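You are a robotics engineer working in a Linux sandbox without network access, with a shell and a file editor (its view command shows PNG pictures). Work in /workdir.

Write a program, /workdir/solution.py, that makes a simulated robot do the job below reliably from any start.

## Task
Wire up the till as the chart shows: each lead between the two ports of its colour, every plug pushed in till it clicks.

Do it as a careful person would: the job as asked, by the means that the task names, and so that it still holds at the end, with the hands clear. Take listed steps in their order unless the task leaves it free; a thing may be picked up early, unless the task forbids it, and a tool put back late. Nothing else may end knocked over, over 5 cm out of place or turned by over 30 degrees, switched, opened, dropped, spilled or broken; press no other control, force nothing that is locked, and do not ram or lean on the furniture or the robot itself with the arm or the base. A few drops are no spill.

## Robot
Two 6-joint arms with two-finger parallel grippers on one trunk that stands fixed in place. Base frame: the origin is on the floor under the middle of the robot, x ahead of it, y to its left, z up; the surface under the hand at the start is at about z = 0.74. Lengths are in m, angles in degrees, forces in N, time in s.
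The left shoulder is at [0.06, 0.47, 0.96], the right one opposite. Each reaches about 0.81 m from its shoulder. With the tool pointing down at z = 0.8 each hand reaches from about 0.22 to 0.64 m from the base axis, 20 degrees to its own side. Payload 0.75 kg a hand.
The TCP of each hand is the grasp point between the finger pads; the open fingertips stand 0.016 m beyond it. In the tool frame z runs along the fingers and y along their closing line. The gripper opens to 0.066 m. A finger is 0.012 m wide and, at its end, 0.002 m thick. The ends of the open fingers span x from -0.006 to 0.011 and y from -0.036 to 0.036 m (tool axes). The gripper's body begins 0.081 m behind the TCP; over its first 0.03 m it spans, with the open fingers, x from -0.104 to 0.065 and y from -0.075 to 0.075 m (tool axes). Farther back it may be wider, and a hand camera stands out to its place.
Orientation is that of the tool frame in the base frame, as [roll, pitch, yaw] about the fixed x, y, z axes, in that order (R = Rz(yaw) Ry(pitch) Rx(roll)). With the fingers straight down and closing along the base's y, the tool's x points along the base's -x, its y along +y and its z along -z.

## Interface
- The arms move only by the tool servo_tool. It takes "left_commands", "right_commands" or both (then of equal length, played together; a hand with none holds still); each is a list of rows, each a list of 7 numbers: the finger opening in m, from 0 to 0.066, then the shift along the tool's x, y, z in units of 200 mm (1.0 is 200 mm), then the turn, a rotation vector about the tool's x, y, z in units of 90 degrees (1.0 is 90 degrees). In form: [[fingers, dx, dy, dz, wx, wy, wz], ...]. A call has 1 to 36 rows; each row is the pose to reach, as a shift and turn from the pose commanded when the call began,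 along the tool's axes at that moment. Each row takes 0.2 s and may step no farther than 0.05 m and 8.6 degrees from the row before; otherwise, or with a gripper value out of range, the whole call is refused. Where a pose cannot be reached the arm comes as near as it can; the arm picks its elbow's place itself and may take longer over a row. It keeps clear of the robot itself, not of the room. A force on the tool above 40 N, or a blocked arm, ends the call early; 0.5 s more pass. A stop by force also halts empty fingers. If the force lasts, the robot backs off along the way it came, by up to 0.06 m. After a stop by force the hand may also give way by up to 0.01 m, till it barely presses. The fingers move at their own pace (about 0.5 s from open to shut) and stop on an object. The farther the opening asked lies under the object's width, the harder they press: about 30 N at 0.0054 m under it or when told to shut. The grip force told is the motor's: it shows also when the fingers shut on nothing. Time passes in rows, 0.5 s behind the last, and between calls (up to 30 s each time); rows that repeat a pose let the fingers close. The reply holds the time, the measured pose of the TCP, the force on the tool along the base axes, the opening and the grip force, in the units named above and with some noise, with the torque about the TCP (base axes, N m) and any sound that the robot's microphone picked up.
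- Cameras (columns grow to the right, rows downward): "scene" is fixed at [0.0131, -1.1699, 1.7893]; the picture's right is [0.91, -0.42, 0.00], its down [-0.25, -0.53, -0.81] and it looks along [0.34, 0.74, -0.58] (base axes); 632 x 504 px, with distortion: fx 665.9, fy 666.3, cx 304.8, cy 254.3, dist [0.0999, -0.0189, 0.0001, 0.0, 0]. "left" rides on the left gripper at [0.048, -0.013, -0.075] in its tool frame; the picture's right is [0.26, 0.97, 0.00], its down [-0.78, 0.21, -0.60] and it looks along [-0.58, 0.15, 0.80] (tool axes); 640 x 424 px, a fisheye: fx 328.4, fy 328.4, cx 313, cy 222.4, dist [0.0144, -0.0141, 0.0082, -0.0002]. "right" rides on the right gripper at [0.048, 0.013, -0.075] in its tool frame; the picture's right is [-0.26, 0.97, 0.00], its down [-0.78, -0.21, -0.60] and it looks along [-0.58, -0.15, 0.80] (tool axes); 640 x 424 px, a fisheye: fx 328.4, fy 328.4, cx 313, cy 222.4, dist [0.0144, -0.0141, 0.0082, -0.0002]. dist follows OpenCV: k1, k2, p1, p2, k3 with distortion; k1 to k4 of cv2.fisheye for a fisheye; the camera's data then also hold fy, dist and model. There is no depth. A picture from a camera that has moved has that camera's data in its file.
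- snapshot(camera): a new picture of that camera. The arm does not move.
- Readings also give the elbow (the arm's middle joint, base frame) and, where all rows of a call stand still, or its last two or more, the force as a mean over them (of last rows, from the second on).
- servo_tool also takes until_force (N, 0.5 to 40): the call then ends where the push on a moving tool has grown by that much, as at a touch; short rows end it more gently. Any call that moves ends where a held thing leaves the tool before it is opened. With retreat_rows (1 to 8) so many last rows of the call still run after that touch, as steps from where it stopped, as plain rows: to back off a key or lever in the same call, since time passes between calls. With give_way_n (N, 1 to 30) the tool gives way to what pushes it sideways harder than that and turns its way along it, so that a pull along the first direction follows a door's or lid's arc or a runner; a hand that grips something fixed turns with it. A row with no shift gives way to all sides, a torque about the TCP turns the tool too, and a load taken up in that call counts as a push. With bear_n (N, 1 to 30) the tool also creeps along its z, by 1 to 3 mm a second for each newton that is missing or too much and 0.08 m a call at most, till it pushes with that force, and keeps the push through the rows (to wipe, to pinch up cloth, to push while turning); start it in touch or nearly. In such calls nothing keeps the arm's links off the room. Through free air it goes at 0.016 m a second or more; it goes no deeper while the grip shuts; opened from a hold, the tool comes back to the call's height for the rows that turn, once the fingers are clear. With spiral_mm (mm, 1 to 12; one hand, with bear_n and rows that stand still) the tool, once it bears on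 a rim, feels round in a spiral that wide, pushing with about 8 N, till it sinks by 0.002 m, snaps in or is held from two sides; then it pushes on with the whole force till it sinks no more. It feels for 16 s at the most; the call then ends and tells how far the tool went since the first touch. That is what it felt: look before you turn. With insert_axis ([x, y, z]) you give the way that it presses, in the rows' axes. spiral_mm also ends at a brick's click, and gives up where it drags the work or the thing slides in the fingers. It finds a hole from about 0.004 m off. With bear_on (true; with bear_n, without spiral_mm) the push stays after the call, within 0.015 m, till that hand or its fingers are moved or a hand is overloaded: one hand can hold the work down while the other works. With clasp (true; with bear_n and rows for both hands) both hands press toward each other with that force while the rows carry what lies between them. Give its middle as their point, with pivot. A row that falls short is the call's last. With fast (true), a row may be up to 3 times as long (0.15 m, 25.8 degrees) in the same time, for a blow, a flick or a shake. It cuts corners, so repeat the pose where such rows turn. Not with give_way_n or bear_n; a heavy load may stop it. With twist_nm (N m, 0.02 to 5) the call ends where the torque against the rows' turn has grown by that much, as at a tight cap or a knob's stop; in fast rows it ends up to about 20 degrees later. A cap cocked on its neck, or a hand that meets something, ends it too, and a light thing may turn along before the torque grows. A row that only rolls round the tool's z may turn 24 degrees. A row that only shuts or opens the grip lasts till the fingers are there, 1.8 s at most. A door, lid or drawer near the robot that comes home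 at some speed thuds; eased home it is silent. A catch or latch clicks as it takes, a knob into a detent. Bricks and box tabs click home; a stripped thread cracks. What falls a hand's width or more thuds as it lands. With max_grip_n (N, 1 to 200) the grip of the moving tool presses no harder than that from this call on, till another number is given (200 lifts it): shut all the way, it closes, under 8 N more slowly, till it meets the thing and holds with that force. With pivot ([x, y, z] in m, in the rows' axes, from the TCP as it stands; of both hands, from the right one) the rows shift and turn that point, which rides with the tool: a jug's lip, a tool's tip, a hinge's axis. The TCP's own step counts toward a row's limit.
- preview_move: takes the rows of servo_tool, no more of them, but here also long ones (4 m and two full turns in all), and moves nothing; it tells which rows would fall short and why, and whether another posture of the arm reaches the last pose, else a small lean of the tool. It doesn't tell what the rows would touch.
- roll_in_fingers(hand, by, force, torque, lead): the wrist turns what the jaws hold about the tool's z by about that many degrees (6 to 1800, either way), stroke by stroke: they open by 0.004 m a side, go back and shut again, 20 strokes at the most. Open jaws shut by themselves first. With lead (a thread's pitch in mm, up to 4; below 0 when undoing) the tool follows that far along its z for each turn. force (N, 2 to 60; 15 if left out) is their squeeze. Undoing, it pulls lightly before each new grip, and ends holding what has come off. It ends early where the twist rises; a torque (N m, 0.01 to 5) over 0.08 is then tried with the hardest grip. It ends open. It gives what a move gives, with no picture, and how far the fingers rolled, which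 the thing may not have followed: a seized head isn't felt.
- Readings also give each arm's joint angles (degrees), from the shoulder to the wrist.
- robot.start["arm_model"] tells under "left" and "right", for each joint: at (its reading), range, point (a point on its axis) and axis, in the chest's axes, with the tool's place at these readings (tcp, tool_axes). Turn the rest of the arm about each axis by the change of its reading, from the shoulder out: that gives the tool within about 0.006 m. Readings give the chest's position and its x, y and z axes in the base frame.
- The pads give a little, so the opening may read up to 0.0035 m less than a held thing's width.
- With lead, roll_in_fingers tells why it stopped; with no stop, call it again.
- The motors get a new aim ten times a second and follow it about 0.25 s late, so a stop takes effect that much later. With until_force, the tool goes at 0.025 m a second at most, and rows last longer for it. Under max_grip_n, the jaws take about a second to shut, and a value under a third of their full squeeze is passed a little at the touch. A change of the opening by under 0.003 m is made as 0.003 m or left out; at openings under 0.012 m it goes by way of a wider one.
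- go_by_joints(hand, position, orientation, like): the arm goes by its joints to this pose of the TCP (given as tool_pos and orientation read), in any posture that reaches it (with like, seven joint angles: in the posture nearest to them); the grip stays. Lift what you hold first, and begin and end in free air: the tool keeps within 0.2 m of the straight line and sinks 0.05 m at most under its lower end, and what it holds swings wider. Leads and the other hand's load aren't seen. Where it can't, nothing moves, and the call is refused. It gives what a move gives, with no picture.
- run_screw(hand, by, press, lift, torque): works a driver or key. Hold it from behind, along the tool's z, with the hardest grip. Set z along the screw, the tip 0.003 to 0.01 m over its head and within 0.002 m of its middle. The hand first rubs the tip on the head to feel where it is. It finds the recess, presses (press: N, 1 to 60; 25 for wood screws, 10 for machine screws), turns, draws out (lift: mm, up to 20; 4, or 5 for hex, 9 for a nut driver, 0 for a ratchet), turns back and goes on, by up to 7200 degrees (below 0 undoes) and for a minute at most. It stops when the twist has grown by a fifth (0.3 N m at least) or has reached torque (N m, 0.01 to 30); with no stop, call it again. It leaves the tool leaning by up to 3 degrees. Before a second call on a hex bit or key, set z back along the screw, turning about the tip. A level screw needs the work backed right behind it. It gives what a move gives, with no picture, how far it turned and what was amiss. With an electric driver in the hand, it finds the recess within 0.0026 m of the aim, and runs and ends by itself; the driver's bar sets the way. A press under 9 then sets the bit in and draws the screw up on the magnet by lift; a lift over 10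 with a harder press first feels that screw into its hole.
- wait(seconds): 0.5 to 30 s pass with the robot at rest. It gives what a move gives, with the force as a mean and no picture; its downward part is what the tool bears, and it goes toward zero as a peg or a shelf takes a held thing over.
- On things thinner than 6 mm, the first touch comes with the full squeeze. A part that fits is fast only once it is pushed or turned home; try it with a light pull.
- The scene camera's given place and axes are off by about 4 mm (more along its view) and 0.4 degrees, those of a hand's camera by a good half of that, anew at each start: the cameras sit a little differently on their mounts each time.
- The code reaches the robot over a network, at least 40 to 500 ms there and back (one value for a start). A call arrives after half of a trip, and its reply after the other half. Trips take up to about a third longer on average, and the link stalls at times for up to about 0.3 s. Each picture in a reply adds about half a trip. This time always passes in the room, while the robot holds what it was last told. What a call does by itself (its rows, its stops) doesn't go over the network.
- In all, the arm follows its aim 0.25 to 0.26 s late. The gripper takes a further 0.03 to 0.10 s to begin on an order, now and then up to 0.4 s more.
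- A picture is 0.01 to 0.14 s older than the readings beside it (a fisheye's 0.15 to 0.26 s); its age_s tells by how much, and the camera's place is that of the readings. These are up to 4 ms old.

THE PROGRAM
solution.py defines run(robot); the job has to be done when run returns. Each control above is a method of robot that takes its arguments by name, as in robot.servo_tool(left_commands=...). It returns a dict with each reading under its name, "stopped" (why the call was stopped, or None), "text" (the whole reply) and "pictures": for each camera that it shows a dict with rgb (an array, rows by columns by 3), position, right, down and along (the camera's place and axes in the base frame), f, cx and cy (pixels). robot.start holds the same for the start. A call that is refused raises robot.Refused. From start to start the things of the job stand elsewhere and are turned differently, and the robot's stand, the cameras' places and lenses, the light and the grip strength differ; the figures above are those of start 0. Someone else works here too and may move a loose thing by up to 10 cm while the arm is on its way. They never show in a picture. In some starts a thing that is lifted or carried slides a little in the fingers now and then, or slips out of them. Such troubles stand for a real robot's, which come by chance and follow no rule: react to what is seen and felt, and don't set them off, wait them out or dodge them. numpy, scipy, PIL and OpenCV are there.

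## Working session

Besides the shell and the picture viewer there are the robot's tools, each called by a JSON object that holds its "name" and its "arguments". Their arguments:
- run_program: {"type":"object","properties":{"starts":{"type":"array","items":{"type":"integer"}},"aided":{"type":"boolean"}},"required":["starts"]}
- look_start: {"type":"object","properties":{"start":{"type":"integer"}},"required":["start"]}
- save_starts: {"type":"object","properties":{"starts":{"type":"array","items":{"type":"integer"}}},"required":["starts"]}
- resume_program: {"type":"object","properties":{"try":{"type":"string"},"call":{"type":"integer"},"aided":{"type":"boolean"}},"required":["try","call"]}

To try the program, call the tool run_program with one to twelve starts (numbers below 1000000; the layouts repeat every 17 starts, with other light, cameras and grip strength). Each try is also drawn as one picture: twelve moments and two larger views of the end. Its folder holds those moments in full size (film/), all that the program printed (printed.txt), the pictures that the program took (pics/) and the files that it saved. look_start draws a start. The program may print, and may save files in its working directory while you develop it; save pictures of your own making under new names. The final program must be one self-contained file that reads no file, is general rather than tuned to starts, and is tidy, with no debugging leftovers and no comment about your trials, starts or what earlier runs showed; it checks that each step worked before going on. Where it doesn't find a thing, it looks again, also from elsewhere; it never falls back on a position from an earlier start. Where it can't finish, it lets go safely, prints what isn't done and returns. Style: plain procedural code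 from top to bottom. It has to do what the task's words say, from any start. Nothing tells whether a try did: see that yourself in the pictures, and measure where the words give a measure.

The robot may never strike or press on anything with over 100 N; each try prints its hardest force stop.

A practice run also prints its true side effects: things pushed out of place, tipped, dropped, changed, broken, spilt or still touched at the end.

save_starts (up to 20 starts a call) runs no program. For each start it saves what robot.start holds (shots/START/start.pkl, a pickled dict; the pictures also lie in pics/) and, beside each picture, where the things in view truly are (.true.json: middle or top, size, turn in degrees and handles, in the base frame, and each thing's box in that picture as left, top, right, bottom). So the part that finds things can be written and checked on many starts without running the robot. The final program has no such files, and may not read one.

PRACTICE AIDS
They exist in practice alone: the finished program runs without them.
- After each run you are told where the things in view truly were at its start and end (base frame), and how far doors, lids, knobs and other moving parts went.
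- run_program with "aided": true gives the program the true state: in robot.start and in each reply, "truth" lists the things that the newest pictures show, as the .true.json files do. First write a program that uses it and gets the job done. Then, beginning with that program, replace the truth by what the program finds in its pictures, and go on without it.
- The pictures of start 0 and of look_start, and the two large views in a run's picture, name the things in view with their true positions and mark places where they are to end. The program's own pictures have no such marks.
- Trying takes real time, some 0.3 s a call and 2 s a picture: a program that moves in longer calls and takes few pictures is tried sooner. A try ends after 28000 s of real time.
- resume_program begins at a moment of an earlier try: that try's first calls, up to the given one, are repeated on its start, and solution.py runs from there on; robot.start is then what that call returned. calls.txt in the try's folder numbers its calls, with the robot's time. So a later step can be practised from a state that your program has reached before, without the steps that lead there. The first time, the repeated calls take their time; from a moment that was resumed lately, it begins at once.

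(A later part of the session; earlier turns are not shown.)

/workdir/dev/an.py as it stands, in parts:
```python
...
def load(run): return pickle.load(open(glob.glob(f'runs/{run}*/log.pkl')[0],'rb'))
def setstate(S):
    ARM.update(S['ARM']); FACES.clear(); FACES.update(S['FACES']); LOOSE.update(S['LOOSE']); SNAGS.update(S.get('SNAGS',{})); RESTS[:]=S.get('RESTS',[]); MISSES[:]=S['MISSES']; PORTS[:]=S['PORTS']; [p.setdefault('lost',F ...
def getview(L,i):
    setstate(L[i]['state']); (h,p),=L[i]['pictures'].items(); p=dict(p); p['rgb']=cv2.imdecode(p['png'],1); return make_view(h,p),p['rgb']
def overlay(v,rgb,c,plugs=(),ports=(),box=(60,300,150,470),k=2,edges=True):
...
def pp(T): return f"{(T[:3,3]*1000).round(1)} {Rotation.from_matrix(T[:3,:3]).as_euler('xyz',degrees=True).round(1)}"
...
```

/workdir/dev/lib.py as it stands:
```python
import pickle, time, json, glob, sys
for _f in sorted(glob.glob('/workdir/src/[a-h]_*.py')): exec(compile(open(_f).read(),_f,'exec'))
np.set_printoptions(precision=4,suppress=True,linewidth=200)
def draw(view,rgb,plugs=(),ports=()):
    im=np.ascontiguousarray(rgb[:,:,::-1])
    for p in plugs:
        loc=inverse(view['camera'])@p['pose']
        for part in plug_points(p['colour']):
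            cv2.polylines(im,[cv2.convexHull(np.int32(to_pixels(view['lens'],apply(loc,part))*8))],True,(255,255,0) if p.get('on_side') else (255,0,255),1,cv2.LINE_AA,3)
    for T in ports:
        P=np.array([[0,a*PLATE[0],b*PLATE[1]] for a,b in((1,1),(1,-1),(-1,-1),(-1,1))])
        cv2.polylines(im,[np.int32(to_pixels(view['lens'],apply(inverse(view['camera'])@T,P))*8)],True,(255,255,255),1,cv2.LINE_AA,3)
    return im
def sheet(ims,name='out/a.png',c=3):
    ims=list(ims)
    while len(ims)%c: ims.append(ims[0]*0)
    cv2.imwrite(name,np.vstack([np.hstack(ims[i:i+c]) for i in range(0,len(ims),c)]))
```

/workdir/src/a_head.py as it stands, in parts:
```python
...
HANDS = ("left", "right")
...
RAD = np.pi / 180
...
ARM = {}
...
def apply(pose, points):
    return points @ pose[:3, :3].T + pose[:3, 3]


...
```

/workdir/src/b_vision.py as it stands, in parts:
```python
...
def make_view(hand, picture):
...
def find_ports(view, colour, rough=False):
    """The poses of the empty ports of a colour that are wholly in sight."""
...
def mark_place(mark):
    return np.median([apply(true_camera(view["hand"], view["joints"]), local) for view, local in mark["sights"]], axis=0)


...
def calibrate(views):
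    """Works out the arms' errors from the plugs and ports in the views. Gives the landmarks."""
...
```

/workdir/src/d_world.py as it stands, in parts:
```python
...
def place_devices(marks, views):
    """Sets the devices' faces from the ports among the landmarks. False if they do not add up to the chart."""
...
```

```bash
cd /workdir; cat dev/an.py dev/s.sh dev/v.py dev/t41.py dev/t49.py dev/build.sh dev/full.py dev/rec.py dev/trace.py dev/x.py dev/ed.py
```

```text
exec(open('dev/lib.py').read())
def jac(hand,q):
    T=pose_for(hand,q); J=np.zeros((6,6))
    for j in range(6):
        U=pose_for(hand,q+np.eye(6)[j]*1e-5)
        J[:3,j]=(U[:3,3]-T[:3,3])/1e-5; J[3:,j]=Rotation.from_matrix(U[:3,:3]@T[:3,:3].T).as_rotvec()/1e-5
    return J
def table(L):
    ARM.update(L[1]['state']['ARM']); R=[]
    cmd={h:read_pose(L[0],h) for h in HANDS}; last={h:joints_for(h,cmd[h]) for h in HANDS}
    for i,d in enumerate(L):
        if d['call']!='servo_tool': continue
        for h in HANDS:
            if h+'_commands' not in d['kw']: continue
            row=np.array(d['kw'][h+'_commands'][-1]); T=read_pose(d,h); q=joints_for(h,T)
            mine=d['state']['ARM'][h]['aim']@twist_frame(np.r_[row[1:4]*0.2,row[4:]*np.pi/2])
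            cmd[h]=T if 'measured one' in d['text'] else cmd[h]@twist_frame(np.r_[row[1:4]*0.2,row[4:]*np.pi/2])
            W=np.r_[d.get(h+'_mean force',d[h+'_ft_force']),d[h+'_ft_torque']]
            R.append(dict(i=i,h=h,q=q,mv=q-last[h],dq=joints_for(h,mine)-q,dq2=joints_for(h,cmd[h])-q,tau=-jac(h,q).T@W,W=W,n=len(d['kw'][h+'_commands']),T=T)); last[h]=q
    return R
def jw(hand,q):
    f=lambda q: backed(pose_for(hand,q),ARM[hand]['tool'])[:3,3]
    return np.array([(f(q+np.eye(6)[j]*1e-5)-f(q))/1e-5 for j in range(3)]).T
def load(run): return pickle.load(open(glob.glob(f'runs/{run}*/log.pkl')[0],'rb'))
def setstate(S):
    ARM.update(S['ARM']); FACES.clear(); FACES.update(S['FACES']); LOOSE.update(S['LOOSE']); SNAGS.update(S.get('SNAGS',{})); RESTS[:]=S.get('RESTS',[]); MISSES[:]=S['MISSES']; PORTS[:]=S['PORTS']; [p.setdefault('lost',False) for p in PORTS]
def getview(L,i):
    setstate(L[i]['state']); (h,p),=L[i]['pictures'].items(); p=dict(p); p['rgb']=cv2.imdecode(p['png'],1); return make_view(h,p),p['rgb']
def overlay(v,rgb,c,plugs=(),ports=(),box=(60,300,150,470),k=2,edges=True):
    im=cv2.resize(np.ascontiguousarray(np.uint8(np.clip(255*(rgb[box[0]:box[1],box[2]:box[3],::-1]/255.)**0.7,0,255))),None,fx=k,fy=k,interpolation=cv2.INTER_CUBIC)
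    def px(P): return np.int32(((to_pixels(v['lens'],P)-[box[2],box[0]]+0.5)*k-0.5)*8)
    C=inverse(v['camera'])
    if edges:
        for p in px(v['edges'][c][0]): cv2.circle(im,tuple(int(x) for x in p),4,(255,255,255),-1,cv2.LINE_AA,3)
    for T in plugs:
        for part in plug_points(c): cv2.polylines(im,[cv2.convexHull(px(apply(C@T,part)))],True,(255,0,255),1,cv2.LINE_AA,3)
    for T in ports:
        for a,b in (PLATE[:2],HOLE[c][:2]):
            cv2.polylines(im,[px(apply(C@T,np.array([[0,a*s,b*t] for s,t in((1,1),(1,-1),(-1,-1),(-1,1))])))],True,(0,255,255),1,cv2.LINE_AA,3)
    return im
def pp(T): return f"{(T[:3,3]*1000).round(1)} {Rotation.from_matrix(T[:3,:3]).as_euler('xyz',degrees=True).round(1)}"
def gs(g): return None if g is None else f"{g['hand']} t{g['tilt']} l{g['lean']} {'REV ' if g['reverse'] else ''}a{g['along']*1000:.0f} s{g['spare']*1000:.0f} -> {g['port'] and g['port']['device']} {g['cost']:.1f}"
def ps(p): return f"{p['colour']}{' SIDE' if p['on_side'] else ''} {pp(p['pose'])}"
def at(L,i):
    setstate(L[i]['state']); CORDS[:]=[d['cords'] for d in L[:i+3] if 'cords' in d][-1]
#!/bin/bash
# short story of a run
cd /workdir; d=$(ls -d runs/${1}* | tail -1); echo $d; grep -E "t=[0-9.]+ (pick|tug|search|find_again|plug_in)|Trying|!! stopped=stopped|reach|MOVED|PRESS|pop|Not done|Giving|lay_down ->|snags" $d/printed.txt | sed -E 's/ +/ /g; s/t=[0-9.]+ //; s/Trying again: /  X /; s/\[ /[/g' | awk -v a=${2:-0} -v b=${3:-9999} '{ if (match($0,/\[[0-9]+\]/)) n=substr($0,RSTART+1,RLENGTH-2)+0; if (n>=a && n<=b) print }' | cut -c1-${4:-150}
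# view logged pictures: dev/v.py RUN i j k ...
exec(open('dev/an.py').read())
L=load(sys.argv[1]); ims=[]
for i in map(int,sys.argv[2:]):
    while not L[i]['pictures']: i+=1
    v,rgb=getview(L,i); rgb=np.uint8(255*(rgb/255.)**0.75)
    im=draw(v,rgb,[p for ps in LOOSE.values() for p in ps],[port_pose(p) for p in PORTS if p['device'] in FACES and apply(inverse(v['camera']),port_pose(p)[:3,3])[2]>0.02])
    cv2.putText(im,f'{i} {v["hand"]}',(5,20),0,0.7,(255,255,255),2); ims.append(im)
sheet(ims,c=min(len(ims),2 if len(ims)<=4 else 3))
exec(open('dev/an.py').read())
def dump(run,a,b):
    L=load(run); setstate(L[a]['state'])
    for i in range(a,b+1):
        d=L[i]
        if d['call']!='servo_tool': print(i,d['call']); continue
        h=list(d['kw'])[0].split('_')[0]; T=read_pose(d,h); rows=np.array(d['kw'][h+'_commands'])
        aim0=d['state']['ARM'][h]['aim']; aim1=aim0@twist_frame(np.r_[rows[-1,1:4]*0.2,rows[-1,4:]*np.pi/2])
        print(i,h,len(rows),'rows o',rows[-1,0],pp(T),'q',(joints_for(h,T)/RAD).round(1),'aimq',(joints_for(h,aim1)/RAD).round(1),'F',d[h+'_ft_force'],[l[:230] for l in d['text'].split('\n') if 'reach' in l or 'stopped' in l or 'commanded' in l])
dump(sys.argv[1],int(sys.argv[2]),int(sys.argv[3]))
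# when do devices jump?
exec(open('dev/an.py').read())
for path in sys.argv[1:]:
    L=pickle.load(open(path+'/log.pkl','rb')); last={}
    for i,d in enumerate(L):
        for t in d.get('truth',[]) if d['pictures'] else []:
            if 'plug' in t['name'] or 'lead' in t['name']: continue
            c=np.array(t['centre'])
            if t['name'] in last and np.linalg.norm(c-last[t['name']][1])>0.008: print(path,t['name'],last[t['name']],'->',i,c,t['yaw'])
            last[t['name']]=(i,c,t['yaw'])
    del L
#!/bin/bash
# dev/build.sh experiment
cd /workdir; cat src/[a-h]_*.py dev/rec.py dev/trace.py dev/x.py dev/$1.py > solution.py; python -m py_compile solution.py && wc -l solution.py
_send=send
def send(*a,**k):
    if len(LOG)>CAP: raise SystemError('budget')
    return _send(*a,**k)
CAP=900
trace('tug',lambda r,c:c,lambda x,r,c:[ps(p) for p in LOOSE[c]])
trace('inspect',None,lambda x,r:[p['wired'] for p in PORTS])
def main(robot): job(robot)
trace('caught_cord',None,lambda x,*a:x)
trace('find_snags',None,lambda x,*a:{c:s for c,s in SNAGS.items() if s})
# ---- development only
import pickle, time, copy, traceback
np.set_printoptions(precision=4,suppress=True,linewidth=200)
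LOG=[]
class Rec:
    def __init__(s,robot):
        s.r=robot; s.start=robot.start; s.Refused=robot.Refused; s.n=0
        LOG.append(s.keep('start',{},robot.start))
    def keep(s,name,kw,r):
        d=dict(r); d['pictures']={c:dict(p) for c,p in r.get('pictures',{}).items()}; d['call']=name; d['kw']=kw; d['arm']=copy.deepcopy(ARM); return d
    def __getattr__(s,name):
        def f(**kw):
            r=getattr(s.r,name)(**kw); s.n+=1; LOG.append(s.keep(name,kw,r)); return r
        return f
def dump(): pickle.dump(LOG,open('log.pkl','wb'))
def extra(r): return [l for l in r['text'].split('\n') if l.split(':')[0] not in r or 'reach' in l or 'heard' in l or 'went' in l or 'stopped' in l]
def show(tag,r,h,ref=None):
    T=true_tool(h); a=ARM[h]
    e='' if ref is None else (frame_twist(inverse(ref)@T)*[1e3,1e3,1e3,1/RAD,1/RAD,1/RAD]).round(1)
    print(f'[{len(LOG)-1}]',tag,h,'t',r['time_s'],(T[:3,3]*1000).round(1),e,'dq',((a['joints']-joints_for(h,a['aim']))/RAD).round(2),'F',r.get(h+'_mean force',r[h+'_ft_force']),'w',r[h+'_gripper_width'],r[h+'_gripper_force'],r['stopped'],extra(r))
def pp(T): return f"{(T[:3,3]*1000).round(1)} {Rotation.from_matrix(T[:3,:3]).as_euler('xyz',degrees=True).round(1)}"
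def run(robot):
    try: main(Rec(robot))
    except Exception: traceback.print_exc(file=__import__('sys').stdout)
    dump()
# ---- development only: tracing
def state(): return copy.deepcopy(dict(ARM=ARM,FACES=FACES,PORTS=PORTS,LOOSE=LOOSE,MISSES=MISSES,SNAGS=SNAGS,RESTS=RESTS))
_keep=Rec.keep
def _keep2(s,name,kw,r):
    d=_keep(s,name,kw,r); d.pop('arm'); d['state']=state()
    for p in d['pictures'].values():
        if 'rgb' in p: p['png']=cv2.imencode('.png',np.ascontiguousarray(p.pop('rgb')))[1]
    if name=='snapshot': d['cords']=np.uint8(CORDS)
    if r.get('stopped') or 'reach' in r.get('text','') or r.get('heard'): print(f'   [{len(LOG)}] !! stopped={r.get("stopped")} heard={r.get("heard")}',[l for l in r['text'].split('\n') if 'reach' in l or 'measured one' in l][:2])
    return d
Rec.keep=_keep2
def gs(g): return None if g is None else f"{g['hand']} t{g['tilt']} l{g['lean']} {'REV ' if g['reverse'] else ''}a{g['along']*1000:.0f} s{g['spare']*1000:.0f} -> {g['port'] and g['port']['device']} {g['cost']:.1f}"
def ps(p): return f"{p['colour']}{' SIDE' if p['on_side'] else ''} {pp(p['pose'])}"
def hs(hand):
    l=ARM[hand]['load']
    return None if not l else f"{(l['pose'][:3,3]*1000).round(1)} tilt {np.degrees(np.arctan2(l['pose'][2,0],-l['pose'][0,0])):.1f} side {l['on_side']} firm {l['firm']} w {ARM[hand]['width']}"
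def now(): return [d['time_s'] for d in LOG if 'time_s' in d][-1]
def truth(key):
    for d in LOG[::-1]:
        if d['pictures']: return [(t['centre'],t.get('yaw'),t.get('tilt')) for t in d.get('truth',[]) if key in t['name']]
def trace(name,before=None,after=None):
    f=globals()[name]
    def g(*a,**k):
        if before: print(f'[{len(LOG)-1}] t={now()} {name}',before(*a,**k))
        r=f(*a,**k)
        if after: print(f'[{len(LOG)-1}]    {name} ->',after(r,*a,**k))
        return r
    globals()[name]=g
def errs(): return ' | '.join(f"{h} {(e[:6]/RAD).round(1)} {(e[6:9]*1000).round(1)} {(e[9:12]/RAD).round(2)} {(e[12:15]*1000).round(1)} {(e[15:]/RAD).round(2)}" for h in HANDS for e in [ARM[h]['errors']])
trace('survey',None,lambda r,*a: errs()+'\n'+'\n'.join(f'      {n} {pp(f)}' for n,f in FACES.items())+'\n'+'\n'.join('      '+ps(p) for v in LOOSE.values() for p in v))
trace('search',lambda r,c:c)
trace('pick',lambda r,p,g:ps(p)+' '+gs(g),lambda x,r,p,g:hs(g['hand']))
trace('find_again',lambda r,p:p['device']+pp(port_pose(p)),lambda x,r,p:pp(port_pose(p)))
trace('sight',None,lambda x,r,h,p,s:f"{ps(x)} rim {x['rim']:.3f} {truth(p['colour']+' plug') or ''}")
trace('grasp_pose') if 0 else None
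trace('check_load',None,lambda x,v:f"{x} {hs(v['hand'])}")
trace('check_port',None,lambda x,v,p:f"{x} {pp(port_pose(p))} tip {(tip_in_port(v['hand'],p)*1000).round(1) if ARM[v['hand']]['load'] else ''}")
trace('lay_down',lambda r,h:hs(h),lambda x,r,h:[ps(p) for v in LOOSE.values() for p in v])
trace('plug_in',lambda r,h,p:f"{h} {p['device']} {p['colour']} room {port_room(h,p,ARM[h]['load']['pose']):.0f}",lambda x,r,h,p:p['wired'])
_touch=touch; _press=press; _creep=creep; FREE=[0]
def tr(key,near):
    T=[t for d in LOG[::-1] if d['pictures'] for t in d.get('truth',[]) if key in t['name']][:2 if 'plug' in key else 1]
    if not T: return None
    t=min(T,key=lambda t:np.linalg.norm(t['centre']-near)); return t['centre'],t['yaw']+90,t['tilt'],t['foot_top_z']
def rel(port):
    p=tr(port['colour']+' plug',port_pose(port)[:3,3]); d=tr(port['device'],port_pose(port)[:3,3])
    if not p or not d: return '?'
    R=rot_z(d[1]*RAD); half={'printer':0.09,'scale':0.1,'till':0.1,'cash drawer':0.142}[port['device']]; v=(np.array(p[0])-d[0])@R
    return f"TRUE depth {1000*(v[0]+half+0.015+0.005+TIP[port['colour']]/2):.1f} y {1000*(v[1]-port['offset']):.1f} z {p[0][2]} plug yaw {p[1]} tilt {p[2]} dev {d[0][:2]} {d[1]}"
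def spy(f,name,robot,hand,port,*a):
    global send
    rec=[]; ax=port_pose(port)[:3,:3]; old=send; F0=[]; lead0=joints_for(hand,ARM[hand]['aim'])-ARM[hand]['joints']
    def n(*b,**k):
        old(*b,**k); t=tip_in_port(hand,port); arm=ARM[hand]
        if name=='TOUCH':
            if t[0]<-0.003 or not F0: F0.append(arm['force']); FREE[0]=np.median(F0[-4:],axis=0)
            rec[:]=['%.1f,%.1f,%.1f'%tuple(t*1000)+'(%.1f)'%((FREE[0]-arm['force'])@ax[:,0])]
        else:
            F=np.linalg.solve(jacobian(hand,held_tip(hand))[:,:3].T,(STIFFNESS*(joints_for(hand,arm['aim'])-arm['joints']-lead0))[:3])@ax
            rec.append('%.1f(%.1f)'%(t[0]*1000,__import__('sys')._getframe(1).f_locals.get('push',0))); rec_last[:]=[(t*1000).round(1),((FREE[0]-arm['force'])@ax).round(0),round(np.linalg.norm(arm['force']))]
    rec_last=[]; send=n; r=None
    try: r=f(robot,hand,port,*a)
    finally: send=old; print(f'[{len(LOG)-1}]    {name}',port['device'],port['colour'],hand,' '.join(rec).replace('-0,','0,'),*rec_last,'=>',clicked())
    return r
_note=note_port
def note_port(port,pose):
    if gap(port_pose(port),pose)>0.006: print(f'[{len(LOG)-1}]    MOVED',port['device'],port['colour'],pp(port_pose(port)),'->',pp(pose))
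    _note(port,pose)
def touch(robot,hand,port,off): return spy(_touch,'TOUCH',robot,hand,port,off)
def press(robot,hand,port,*a):
    r=spy(_press,'PRESS',robot,hand,port,*a)
    if 'truth' in LOG[0]:
        listen(robot.snapshot(camera=hand)); print('         ',rel(port))
    return r
def restore(path,call):
    L=pickle.load(open(path+'/log.pkl','rb')); S=L[call+1]['state']
    ARM.update(S['ARM']); FACES.update(S['FACES']); LOOSE.update(S['LOOSE']); SNAGS.update(S.get('SNAGS',{})); RESTS[:]=S.get('RESTS',[]); MISSES[:]=S['MISSES']; PORTS[:]=S['PORTS']; [p.setdefault('lost',False) for p in PORTS]
    CORDS[:]=[d['cords'] for d in L[:call+2] if 'cords' in d][-1]

import re
def sub(path, old, new):
    path='/workdir/src/'+path; s=open(path).read(); assert s.count(old)==1,(path,old,s.count(old)); open(path,'w').write(s.replace(old,new))
def cut(path, name, new):
    path='/workdir/src/'+path; s=open(path).read(); m=re.search(r'^def '+name+r'\(.*?(?=^def |^# ----|\Z)',s,re.S|re.M); assert m,name
    open(path,'w').write(s[:m.start()]+(new.strip('\n')+'\n\n\n' if new else '')+s[m.end():])
```

```bash
cd /workdir; ls runs/045_start15 runs/045_start15/* | head -60; cat runs/045_start15/printed.txt | head -60
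```

```text
runs/045_start15/calls.txt
runs/045_start15/film.png
runs/045_start15/log.pkl
runs/045_start15/printed.txt
runs/045_start15/solution.py

runs/045_start15:
calls.txt
film
film.png
log.pkl
pics
printed.txt
solution.py

runs/045_start15/film:
00_0s.png
01_11s.png
02_22s.png
03_36s.png
04_41s.png
05_55s.png
06_61s.png
07_94s.png
08_102s.png
09_117s.png
10_124s.png
11_163s.png

runs/045_start15/pics:
000_left.json
000_left.png
000_right.json
000_right.png
000_scene.json
000_scene.png
004_right.json
004_right.png
007_right.json
007_right.png
009_right.json
009_right.png
012_right.json
012_right.png
015_right.json
015_right.png
017_right.json
017_right.png
022_left.json
022_left.png
024_left.json
024_left.png
027_left.json
027_left.png
030_left.json
030_left.png
033_left.json
033_left.png
035_left.json
035_left.png
Giving up: the eight ports were not all found.
Not done: the yellow port of the cash drawer has no plug.
Not done: the yellow port of the printer has no plug.
Not done: the red port of the printer has no plug.
Not done: the blue port of the printer has no plug.
Not done: the blue port of the till has no plug.
Not done: the red port of the till has no plug.
Not done: the green port of the till has no plug.
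Not done: the green port of the scale has no plug.
```

```bash
cd /workdir; cat > dev/t52.py <<'EOF'
exec(open('dev/an.py').read())
L=load(sys.argv[1])
print([(t['name'],t['centre'],t['yaw']) for t in L[0]['truth'] if 'plug' not in t['name']])
idx=[i for i,d in enumerate(L) if d['call']=='snapshot'][:int(sys.argv[2])]
setstate(L[idx[0]]['state'])
views=[]
for i in idx:
    (h,p),=L[i]['pictures'].items(); p=dict(p); p['rgb']=cv2.imdecode(p['png'],1); views.append(make_view(h,p))
marks=calibrate(views)
for m in marks:
    if m['kind'][0]=='port': print(m['kind'],len(m['sights']),(mark_place(m)*1000).round(1),[ (idx[[v is u for u in views].index(True)],(apply(v['camera'],l)*1000).round(0).tolist()) for v,l in m['sights']][:6])
print(place_devices(marks,views))
for h in HANDS: print(h,(ARM[h]['errors'][:6]/RAD).round(1))
EOF
python dev/t52.py 045_start15 12; python dev/t52.py 045_start15 20 | tail -14; python dev/v.py 045_start15 4 7 9 12 15 17
```

```text
Traceback (most recent call last):
  File "/workdir/dev/t52.py", line 3, in <module>
    print([(t['name'],t['centre'],t['yaw']) for t in L[0]['truth'] if 'plug' not in t['name']])
                                  ~^^^^^^^
KeyError: 'yaw'
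Traceback (most recent call last):
  File "/workdir/dev/t52.py", line 3, in <module>
    print([(t['name'],t['centre'],t['yaw']) for t in L[0]['truth'] if 'plug' not in t['name']])
                                  ~^^^^^^^
KeyError: 'yaw'
```

View /workdir/out/a.png

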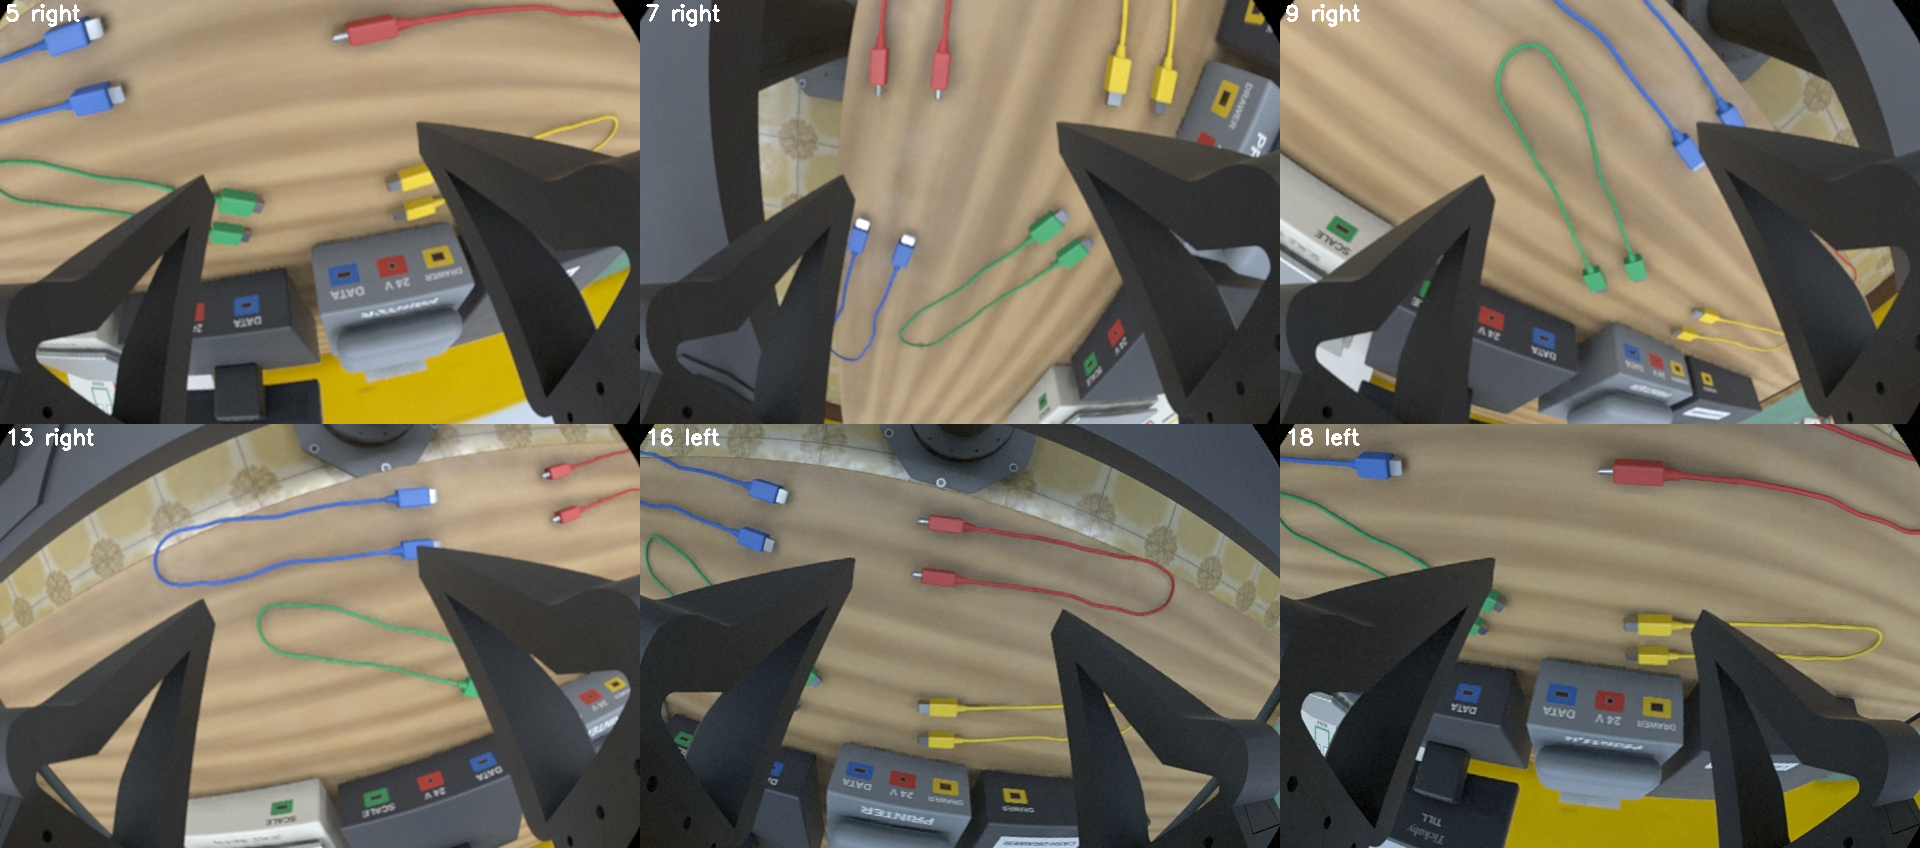

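```bash
cd /workdir; sed -i "s/t\['yaw'\]/t.get('yaw')/" dev/t52.py; python dev/t52.py 045_start15 12; python dev/t52.py 045_start15 20 | tail -14
```

```text
[('yellow lead', [0.449, 0.211, 0.743], None), ('red lead', [0.276, 0.165, 0.743], None), ('blue lead', [0.271, -0.295, 0.743], None), ('green lead', [0.397, -0.228, 0.743], None), ('receipt printer', [0.63, 0.04, 0.807], -90.0), ('till computer', [0.683, -0.187, 0.868], -87.0)]
('port', 'yellow') 6 [546.   91.5 784.3] [(3, [546.0, 92.0, 784.0]), (16, [546.0, 91.0, 784.0]), (5, [547.0, 92.0, 784.0]), (7, [547.0, 91.0, 784.0]), (18, [545.0, 92.0, 785.0]), (22, [546.0, 90.0, 784.0])]
('port', 'blue') 6 [546.4  -9.2 784.2] [(3, [547.0, -9.0, 784.0]), (16, [546.0, -9.0, 784.0]), (18, [547.0, -9.0, 784.0]), (5, [548.0, -9.0, 783.0]), (9, [545.0, -9.0, 785.0]), (22, [545.0, -9.0, 785.0])]
('port', 'blue') 6 [ 583.2 -123.1  785.7] [(3, [583.0, -123.0, 786.0]), (5, [583.0, -123.0, 786.0]), (13, [583.0, -123.0, 786.0]), (9, [583.0, -124.0, 786.0]), (18, [586.0, -123.0, 784.0]), (20, [584.0, -123.0, 785.0])]
('port', 'green') 5 [ 591.2 -262.8  786.1] [(3, [591.0, -263.0, 786.0]), (13, [591.0, -263.0, 786.0]), (7, [591.0, -262.0, 786.0]), (16, [591.0, -263.0, 785.0]), (11, [590.0, -262.0, 786.0])]
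('port', 'red') 3 [546.7  41.2 784. ] [(5, [547.0, 41.0, 784.0]), (16, [547.0, 41.0, 784.0]), (18, [546.0, 41.0, 785.0])]
('port', 'green') 3 [ 580.1 -383.5  782. ] [(9, [580.0, -384.0, 781.0]), (11, [582.0, -385.0, 782.0]), (13, [576.0, -383.0, 784.0])]
('port', 'yellow') 4 [546.3 179.2 784.9] [(16, [546.0, 180.0, 785.0]), (20, [546.0, 179.0, 785.0]), (22, [547.0, 179.0, 785.0]), (26, [546.0, 179.0, 785.0])]
False
left [-0.3  0.  -0.5  1.1 -1.1  0. ]
right [-1.1  0.1 -0.   2.8 -0.7  1.3]
[('yellow lead', [0.449, 0.211, 0.743], None), ('red lead', [0.276, 0.165, 0.743], None), ('blue lead', [0.271, -0.295, 0.743], None), ('green lead', [0.397, -0.228, 0.743], None), ('receipt printer', [0.63, 0.04, 0.807], -90.0), ('till computer', [0.683, -0.187, 0.868], -87.0)]
('port', 'yellow') 9 [546.4  90.4 784.3] [(3, [546.0, 90.0, 784.0]), (16, [546.0, 90.0, 784.0]), (35, [546.0, 91.0, 784.0]), (38, [547.0, 90.0, 785.0]), (44, [547.0, 90.0, 785.0]), (18, [546.0, 91.0, 785.0])]
('port', 'blue') 9 [546.7 -10.1 784. ] [(3, [547.0, -10.0, 784.0]), (16, [546.0, -10.0, 784.0]), (18, [547.0, -10.0, 784.0]), (44, [547.0, -11.0, 784.0]), (33, [546.0, -9.0, 784.0]), (35, [548.0, -9.0, 783.0])]
('port', 'blue') 9 [ 583.1 -124.   785.4] [(3, [583.0, -124.0, 786.0]), (35, [583.0, -124.0, 786.0]), (5, [583.0, -124.0, 785.0]), (13, [583.0, -124.0, 785.0]), (29, [583.0, -124.0, 785.0]), (9, [583.0, -124.0, 786.0])]
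('port', 'green') 6 [ 590.8 -263.7  785.9] [(3, [591.0, -264.0, 786.0]), (13, [591.0, -264.0, 786.0]), (29, [590.0, -264.0, 786.0]), (7, [591.0, -263.0, 786.0]), (16, [591.0, -264.0, 785.0]), (11, [590.0, -264.0, 786.0])]
('port', 'red') 5 [547.1  40.2 783.7] [(5, [548.0, 40.0, 784.0]), (16, [547.0, 40.0, 784.0]), (44, [547.0, 39.0, 784.0]), (18, [546.0, 40.0, 784.0]), (35, [547.0, 42.0, 784.0])]
('port', 'green') 4 [ 579.7 -384.1  781.6] [(9, [580.0, -384.0, 781.0]), (31, [580.0, -383.0, 782.0]), (11, [582.0, -386.0, 782.0]), (13, [576.0, -384.0, 784.0])]
('port', 'yellow') 7 [546.9 178.4 784.6] [(16, [547.0, 179.0, 785.0]), (44, [547.0, 179.0, 785.0]), (20, [547.0, 178.0, 785.0]), (22, [547.0, 178.0, 784.0]), (26, [547.0, 178.0, 784.0]), (42, [547.0, 179.0, 785.0])]
False
left [-0.3  0.2 -0.5  1.1 -1.1 -0. ]
right [-1.2 -0.1  0.2  2.8 -0.8  1.3]
```

```bash
cd /workdir; cat > dev/t53.py <<'EOF'
exec(open('dev/an.py').read())
L=load('045_start15')
ims=[]
for i,box in ((9,(290,350,180,260)),(13,(325,385,390,470)),(5,(235,295,350,430)),(16,(330,390,220,300))):
    v,rgb=getview(L,i)
    im=overlay(v,rgb,'red',box=box,k=6)
    m=cv2.resize(np.uint8(v['mask']['red'][box[0]:box[1],box[2]:box[3]])*255,None,fx=6,fy=6,interpolation=cv2.INTER_NEAREST)
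    ims+= [im,cv2.cvtColor(m,cv2.COLOR_GRAY2BGR)]
    print(i,ARM[v['hand']]['gain'],[pp(p) for p in find_ports(v,'red',True)])
sheet(ims,c=4)
EOF
python dev/t53.py; grep -n "def sheet" -A8 dev/*.py | head -20
```

```text
9 [1.0629 1.     0.9144] []
13 [1.0629 1.     0.9144] []
5 [1.0629 1.     0.9144] ['[541.6  51.9 793.6] [-1.7 -2.2  4.1]']
16 [1.1335 1.     0.8787] ['[548.8  50.4 785.3] [ 1.4 -0.6 -0.9]']
dev/lib.py:14:def sheet(ims,name='out/a.png',c=3):
dev/lib.py-15-    ims=list(ims)
dev/lib.py-16-    while len(ims)%c: ims.append(ims[0]*0)
dev/lib.py-17-    cv2.imwrite(name,np.vstack([np.hstack(ims[i:i+c]) for i in range(0,len(ims),c)]))
```

View /workdir/out/a.png

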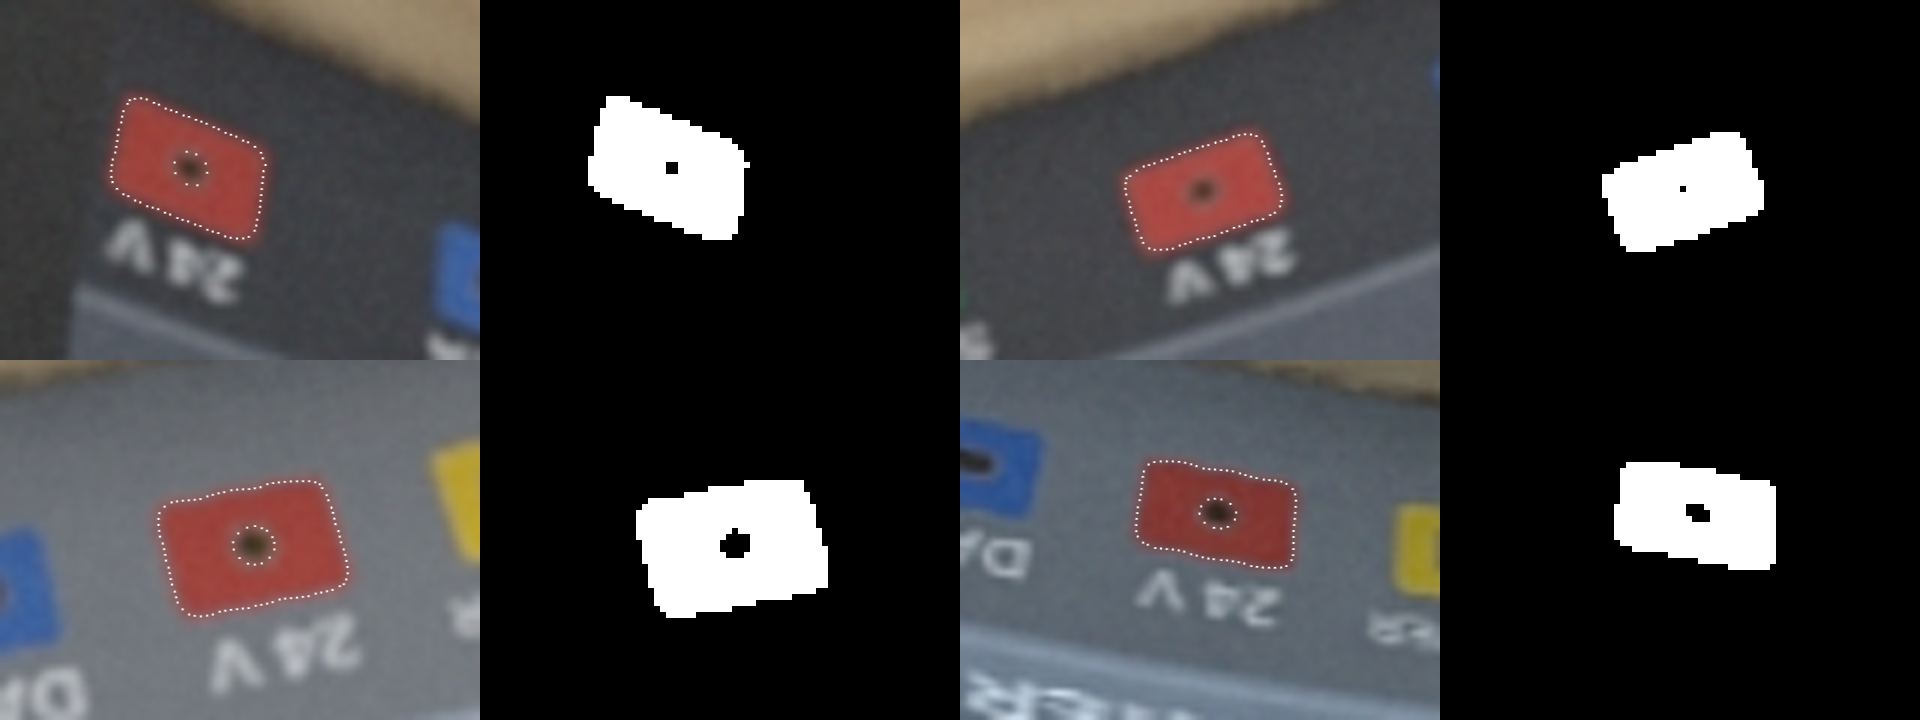

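```bash
cd /workdir; dev/s.sh 045_start16 0 620 170; python dev/t49.py runs/045_start16 runs/045_start13
```

```text
runs/045_start16
[26] find_snags -> {'yellow': [(array([0.5132, 0.294 , 0.742 ]), np.float64(0.07048730816605844))]}
[26] pick green [477. -61.2 745.6] [0.9 -1.7 94. ] right t20 l-20 a-4 s8 -> scale 1.5
[44] lay_down -> ['yellow [501.8 189.3 746.4] [-0.3 -2.3 -100.2]', 'yellow [454.4 195.1 745.9] [0.1 0.8 -97.8]', 'red [357.6 54.5 747.7] [0.5 -2.1 -106.8]', 'red [311.5 6
[44] pick yellow [501.8 189.3 746.4] [-0.3 -2.3 -100.2] left t10 l20 a-4 s8 -> cash drawer 2.4
[55] plug_in left printer yellow room 21
[86] PRESS printer yellow left 6.4(3.0) 10.0(5.0) 13.4(5.0) 17.1(5.0) 19.1(5.0) 20.6(5.0) 22.5(5.0) 24.0(5.0) 25.3(5.0) 26.6(5.0) 28.1(5.0) [28.1 -1.8 0.1] [-6. 11. -3.] 
  X the yellow port of the printer is not where it was.
[103] lay_down -> ['yellow [454. 195.7 747. ] [0.3 -1.3 -98.5]', 'red [357.6 54.5 747.7] [0.5 -2.1 -106.8]', 'red [311.5 69.7 745.4] [-1.5 -1.7 -106.9]', 'blue [366.4 -43
[103] find_again printer[541.5 188.8 785.7] [0. 0. 3.]
[105] MOVED printer yellow [541.5 188.8 785.7] [0. 0. 3.] -> [529.8 181.2 784.8] [-0. -0. 6.3]
[105] pick yellow [456.4 262.8 751.7] [19.2 2.2 40.1] left t30 l0 a3 s14 -> cash drawer 0.6
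[125] lay_down -> ['yellow [439.9 294. 747.9] [4.4 1.1 38.9]', 'yellow [450.6 207.7 747. ] [1.1 -0.5 -78.3]', 'red [357.6 54.5 747.7] [0.5 -2.1 -106.8]', 'red [311.5 69.7
[125] pick yellow [450.6 207.7 747. ] [1.1 -0.5 -78.3] left t35 l0 a-4 s14 -> printer 0.7
[138] plug_in left printer yellow room 23
[161] PRESS printer yellow left 6.9(3.0) 10.3(5.0) 13.3(5.0) 16.5(5.0) [16.5 1.5 0.3] [3. -1. 0.] 15 => True
[167] pick yellow [473.7 265.8 748.7] [8.8 0. 63.9] left t25 l0 a-4 s14 -> cash drawer 0.4
[178] plug_in left cash drawer yellow room 14
  X the yellow port of the cash drawer is not where it was.
[188] lay_down -> ['yellow [465.3 271.9 749.5] [13.3 -0.4 57.4]', 'red [309.3 63. 744.5] [-2.3 6.1 -108.4]', 'blue [366.4 -43.9 746. ] [2.4 9.7 74.1]', 'blue [323.3 -25.9
[188] find_again cash drawer[519. 285.5 785.3] [0. 0. 3.4]
[192] MOVED cash drawer yellow [519. 285.5 785.3] [0. 0. 3.4] -> [518.2 266.3 786.2] [0. 0.1 8.6]
[192] pick yellow [466.6 272.1 747.8] [7.9 1.4 56.8] left t25 l0 a-4 s14 -> cash drawer 0.0
[202] plug_in left cash drawer yellow room 19
[223] PRESS cash drawer yellow left 5.9(3.0) 8.9(5.0) 12.7(5.0) 15.5(5.0) [15.5 0.9 0.2] [3. 2. -2.] 14 => True
[229] pick green [431.3 -91.4 745.4] [-0.4 0.6 92.9] right t15 l0 a-4 s14 -> scale 0.7
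[240] plug_in right scale green room 23
[258] PRESS scale green right 2.7(3.0) 4.2(5.0) 5.8(5.0) 7.1(5.0) [7.1 0.4 -0. ] [-2. -5. -3.] 9 => True
[264] pick green [351.4 -130.1 746.7] [-0.1 -0.6 127.2] right t25 l0 a-4 s14 -> till 0.0
  X the green plug is not where it was.
[266] pick green [348.9 -178.6 746.5] [-0.1 -0. 99.6] right t25 l0 a-4 s14 -> till 0.0
  X the fingers did not shut on the green lead alone.
[281] pick green [351.8 -178.2 745.5] [-0.6 0. 100.6] right t20 l0 a-9 s14 -> till 1.0
  X the fingers did not shut on the green lead alone.
[296] pick red [309.3 63. 744.5] [-2.3 6.1 -108.4] left t25 l0 a-4 s14 -> printer 0.0
[309] plug_in left printer red room 21
[329] PRESS printer red left 4.7(3.0) 6.6(5.0) 9.1(5.0) 11.1(5.0) [11.1 0.9 -0.5] [-3. 10. -2.] 8 => True
[335] pick green [345.1 -181.8 745.3] [-0.6 -0.8 102.2] right t30 l10 a-4 s14 -> till 1.5
[346] plug_in right till green room 22
[368] PRESS till green right 3.3(3.0) 4.7(5.0) 5.9(5.0) 8.0(5.0) 9.6(5.0) 10.9(5.0) [10.9 0.1 -0.3] [1. -3. 1.] 10 => True
[374] pick blue [366.4 -43.9 746. ] [2.4 9.7 74.1] right t30 l0 a-4 s14 -> till 0.2
[384] plug_in right till blue room 4
[405] PRESS till blue right 4.8(3.0) 5.9(5.0) 7.1(5.0) 9.1(5.0) [9.1 0.3 -1.8] [-8. -19. -2.] 6 => True
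[411] pick blue [323.3 -24.5 746.7] [-0.8 -0.8 66.8] left t15 l-10 a-4 s14 -> printer 1.2
  X the blue plug is not where it was.
[414] pick blue [324.1 53.4 745. ] [0.2 -0.5 68.8] left t25 l0 a-9 s14 -> printer 0.3
[426] plug_in left printer blue room 13
[454] PRESS printer blue left 5.2(3.0) 7.8(5.0) 10.0(5.0) 12.5(5.0) 13.9(5.0) 15.3(5.0) 16.7(5.0) 18.4(5.0) 19.7(5.0) 20.6(5.0) 22.8(5.0) 23.9(5.0) [23.9 -3. -1.3] [-4. 1
[462] MOVED printer blue [540.9 83.7 785.5] [0. 0. 5.6] -> [556.1 83.6 785.6] [-0.3 0. 6.7]
[487] PRESS printer blue left 4.3(3.0) 7.3(5.0) 10.0(5.0) 12.6(5.0) 14.3(5.0) 16.5(5.0) 17.6(5.0) 19.8(5.0) 21.2(5.0) 22.8(5.0) 24.2(5.0) [24.2 -1.1 -2.9] [-7. 17. -0.] 6
[495] MOVED printer blue [555.4 83.5 785.5] [0. 0. 7.9] -> [570.7 86.4 785.6] [-0.3 -0. 9.5]
[504] lay_down -> ['red [358. 54.7 746.1] [4.4 -0.8 -108.5]', 'blue [450.7 99.8 747. ] [-0.4 1. 1.9]']
[504] pick red [358. 54.7 746.1] [4.4 -0.8 -108.5] left t15 l0 a-4 s14 -> None 3.5
[525] lay_down -> ['red [359.5 -9.1 747.9] [10.1 -1.1 -18.4]']
[525] pick red [359.5 -9.1 747.9] [10.1 -1.1 -18.4] right t25 l0 a-4 s14 -> till 0.0
[536] plug_in right till red room 19
[555] PRESS till red right 6.1(3.0) 10.0(5.0) [10. -0.5 -0.8] [-5. -10. 1.] 4 => True
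[561] pick blue [358.7 110.6 741.6] [-2.3 -2.7 57.4] right t30 l20 a-9 s8 -> None 5.5
  X the blue plug is not where it was.
[563] pick blue [421.1 61.6 744.5] [-2.1 -2.1 41.1] left t20 l44 REV a3 s14 -> None 8.2
  X the fingers did not shut on the blue lead alone.
[584] pick blue [417.5 58.6 747.6] [2.3 0.8 43.9] left t15 l0 a-9 s14 -> None 3.9
  X the fingers did not shut on the blue lead alone.
[597] pick blue [417.1 57.7 748.2] [-2.4 2.1 42.3] left t25 l44 REV a-4 s8 -> None 7.8
  X the blue plug is not where it was.
[599] search blue
[615] pick blue [423.1 54.4 744.9] [-0.4 1.3 34.7] right t25 l0 a-4 s14 -> None 4.0
  X the right hand cannot take the blue plug well.
[617] tug blue
runs/045_start16 cash drawer (55, array([0.653, 0.378, 0.785]), -86.0) -> 58 [0.647 0.37  0.785] -83.0
runs/045_start16 receipt printer (60, array([0.632, 0.141, 0.807]), -87.0) -> 87 [0.643 0.139 0.807] -87.0
runs/045_start16 receipt printer (87, array([0.643, 0.139, 0.807]), -87.0) -> 94 [0.622 0.14  0.807] -84.0
runs/045_start16 receipt printer (431, array([0.624, 0.14 , 0.807]), -85.0) -> 455 [0.637 0.144 0.807] -81.0
runs/045_start16 receipt printer (464, array([0.635, 0.144, 0.807]), -82.0) -> 488 [0.649 0.15  0.807] -78.0
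```

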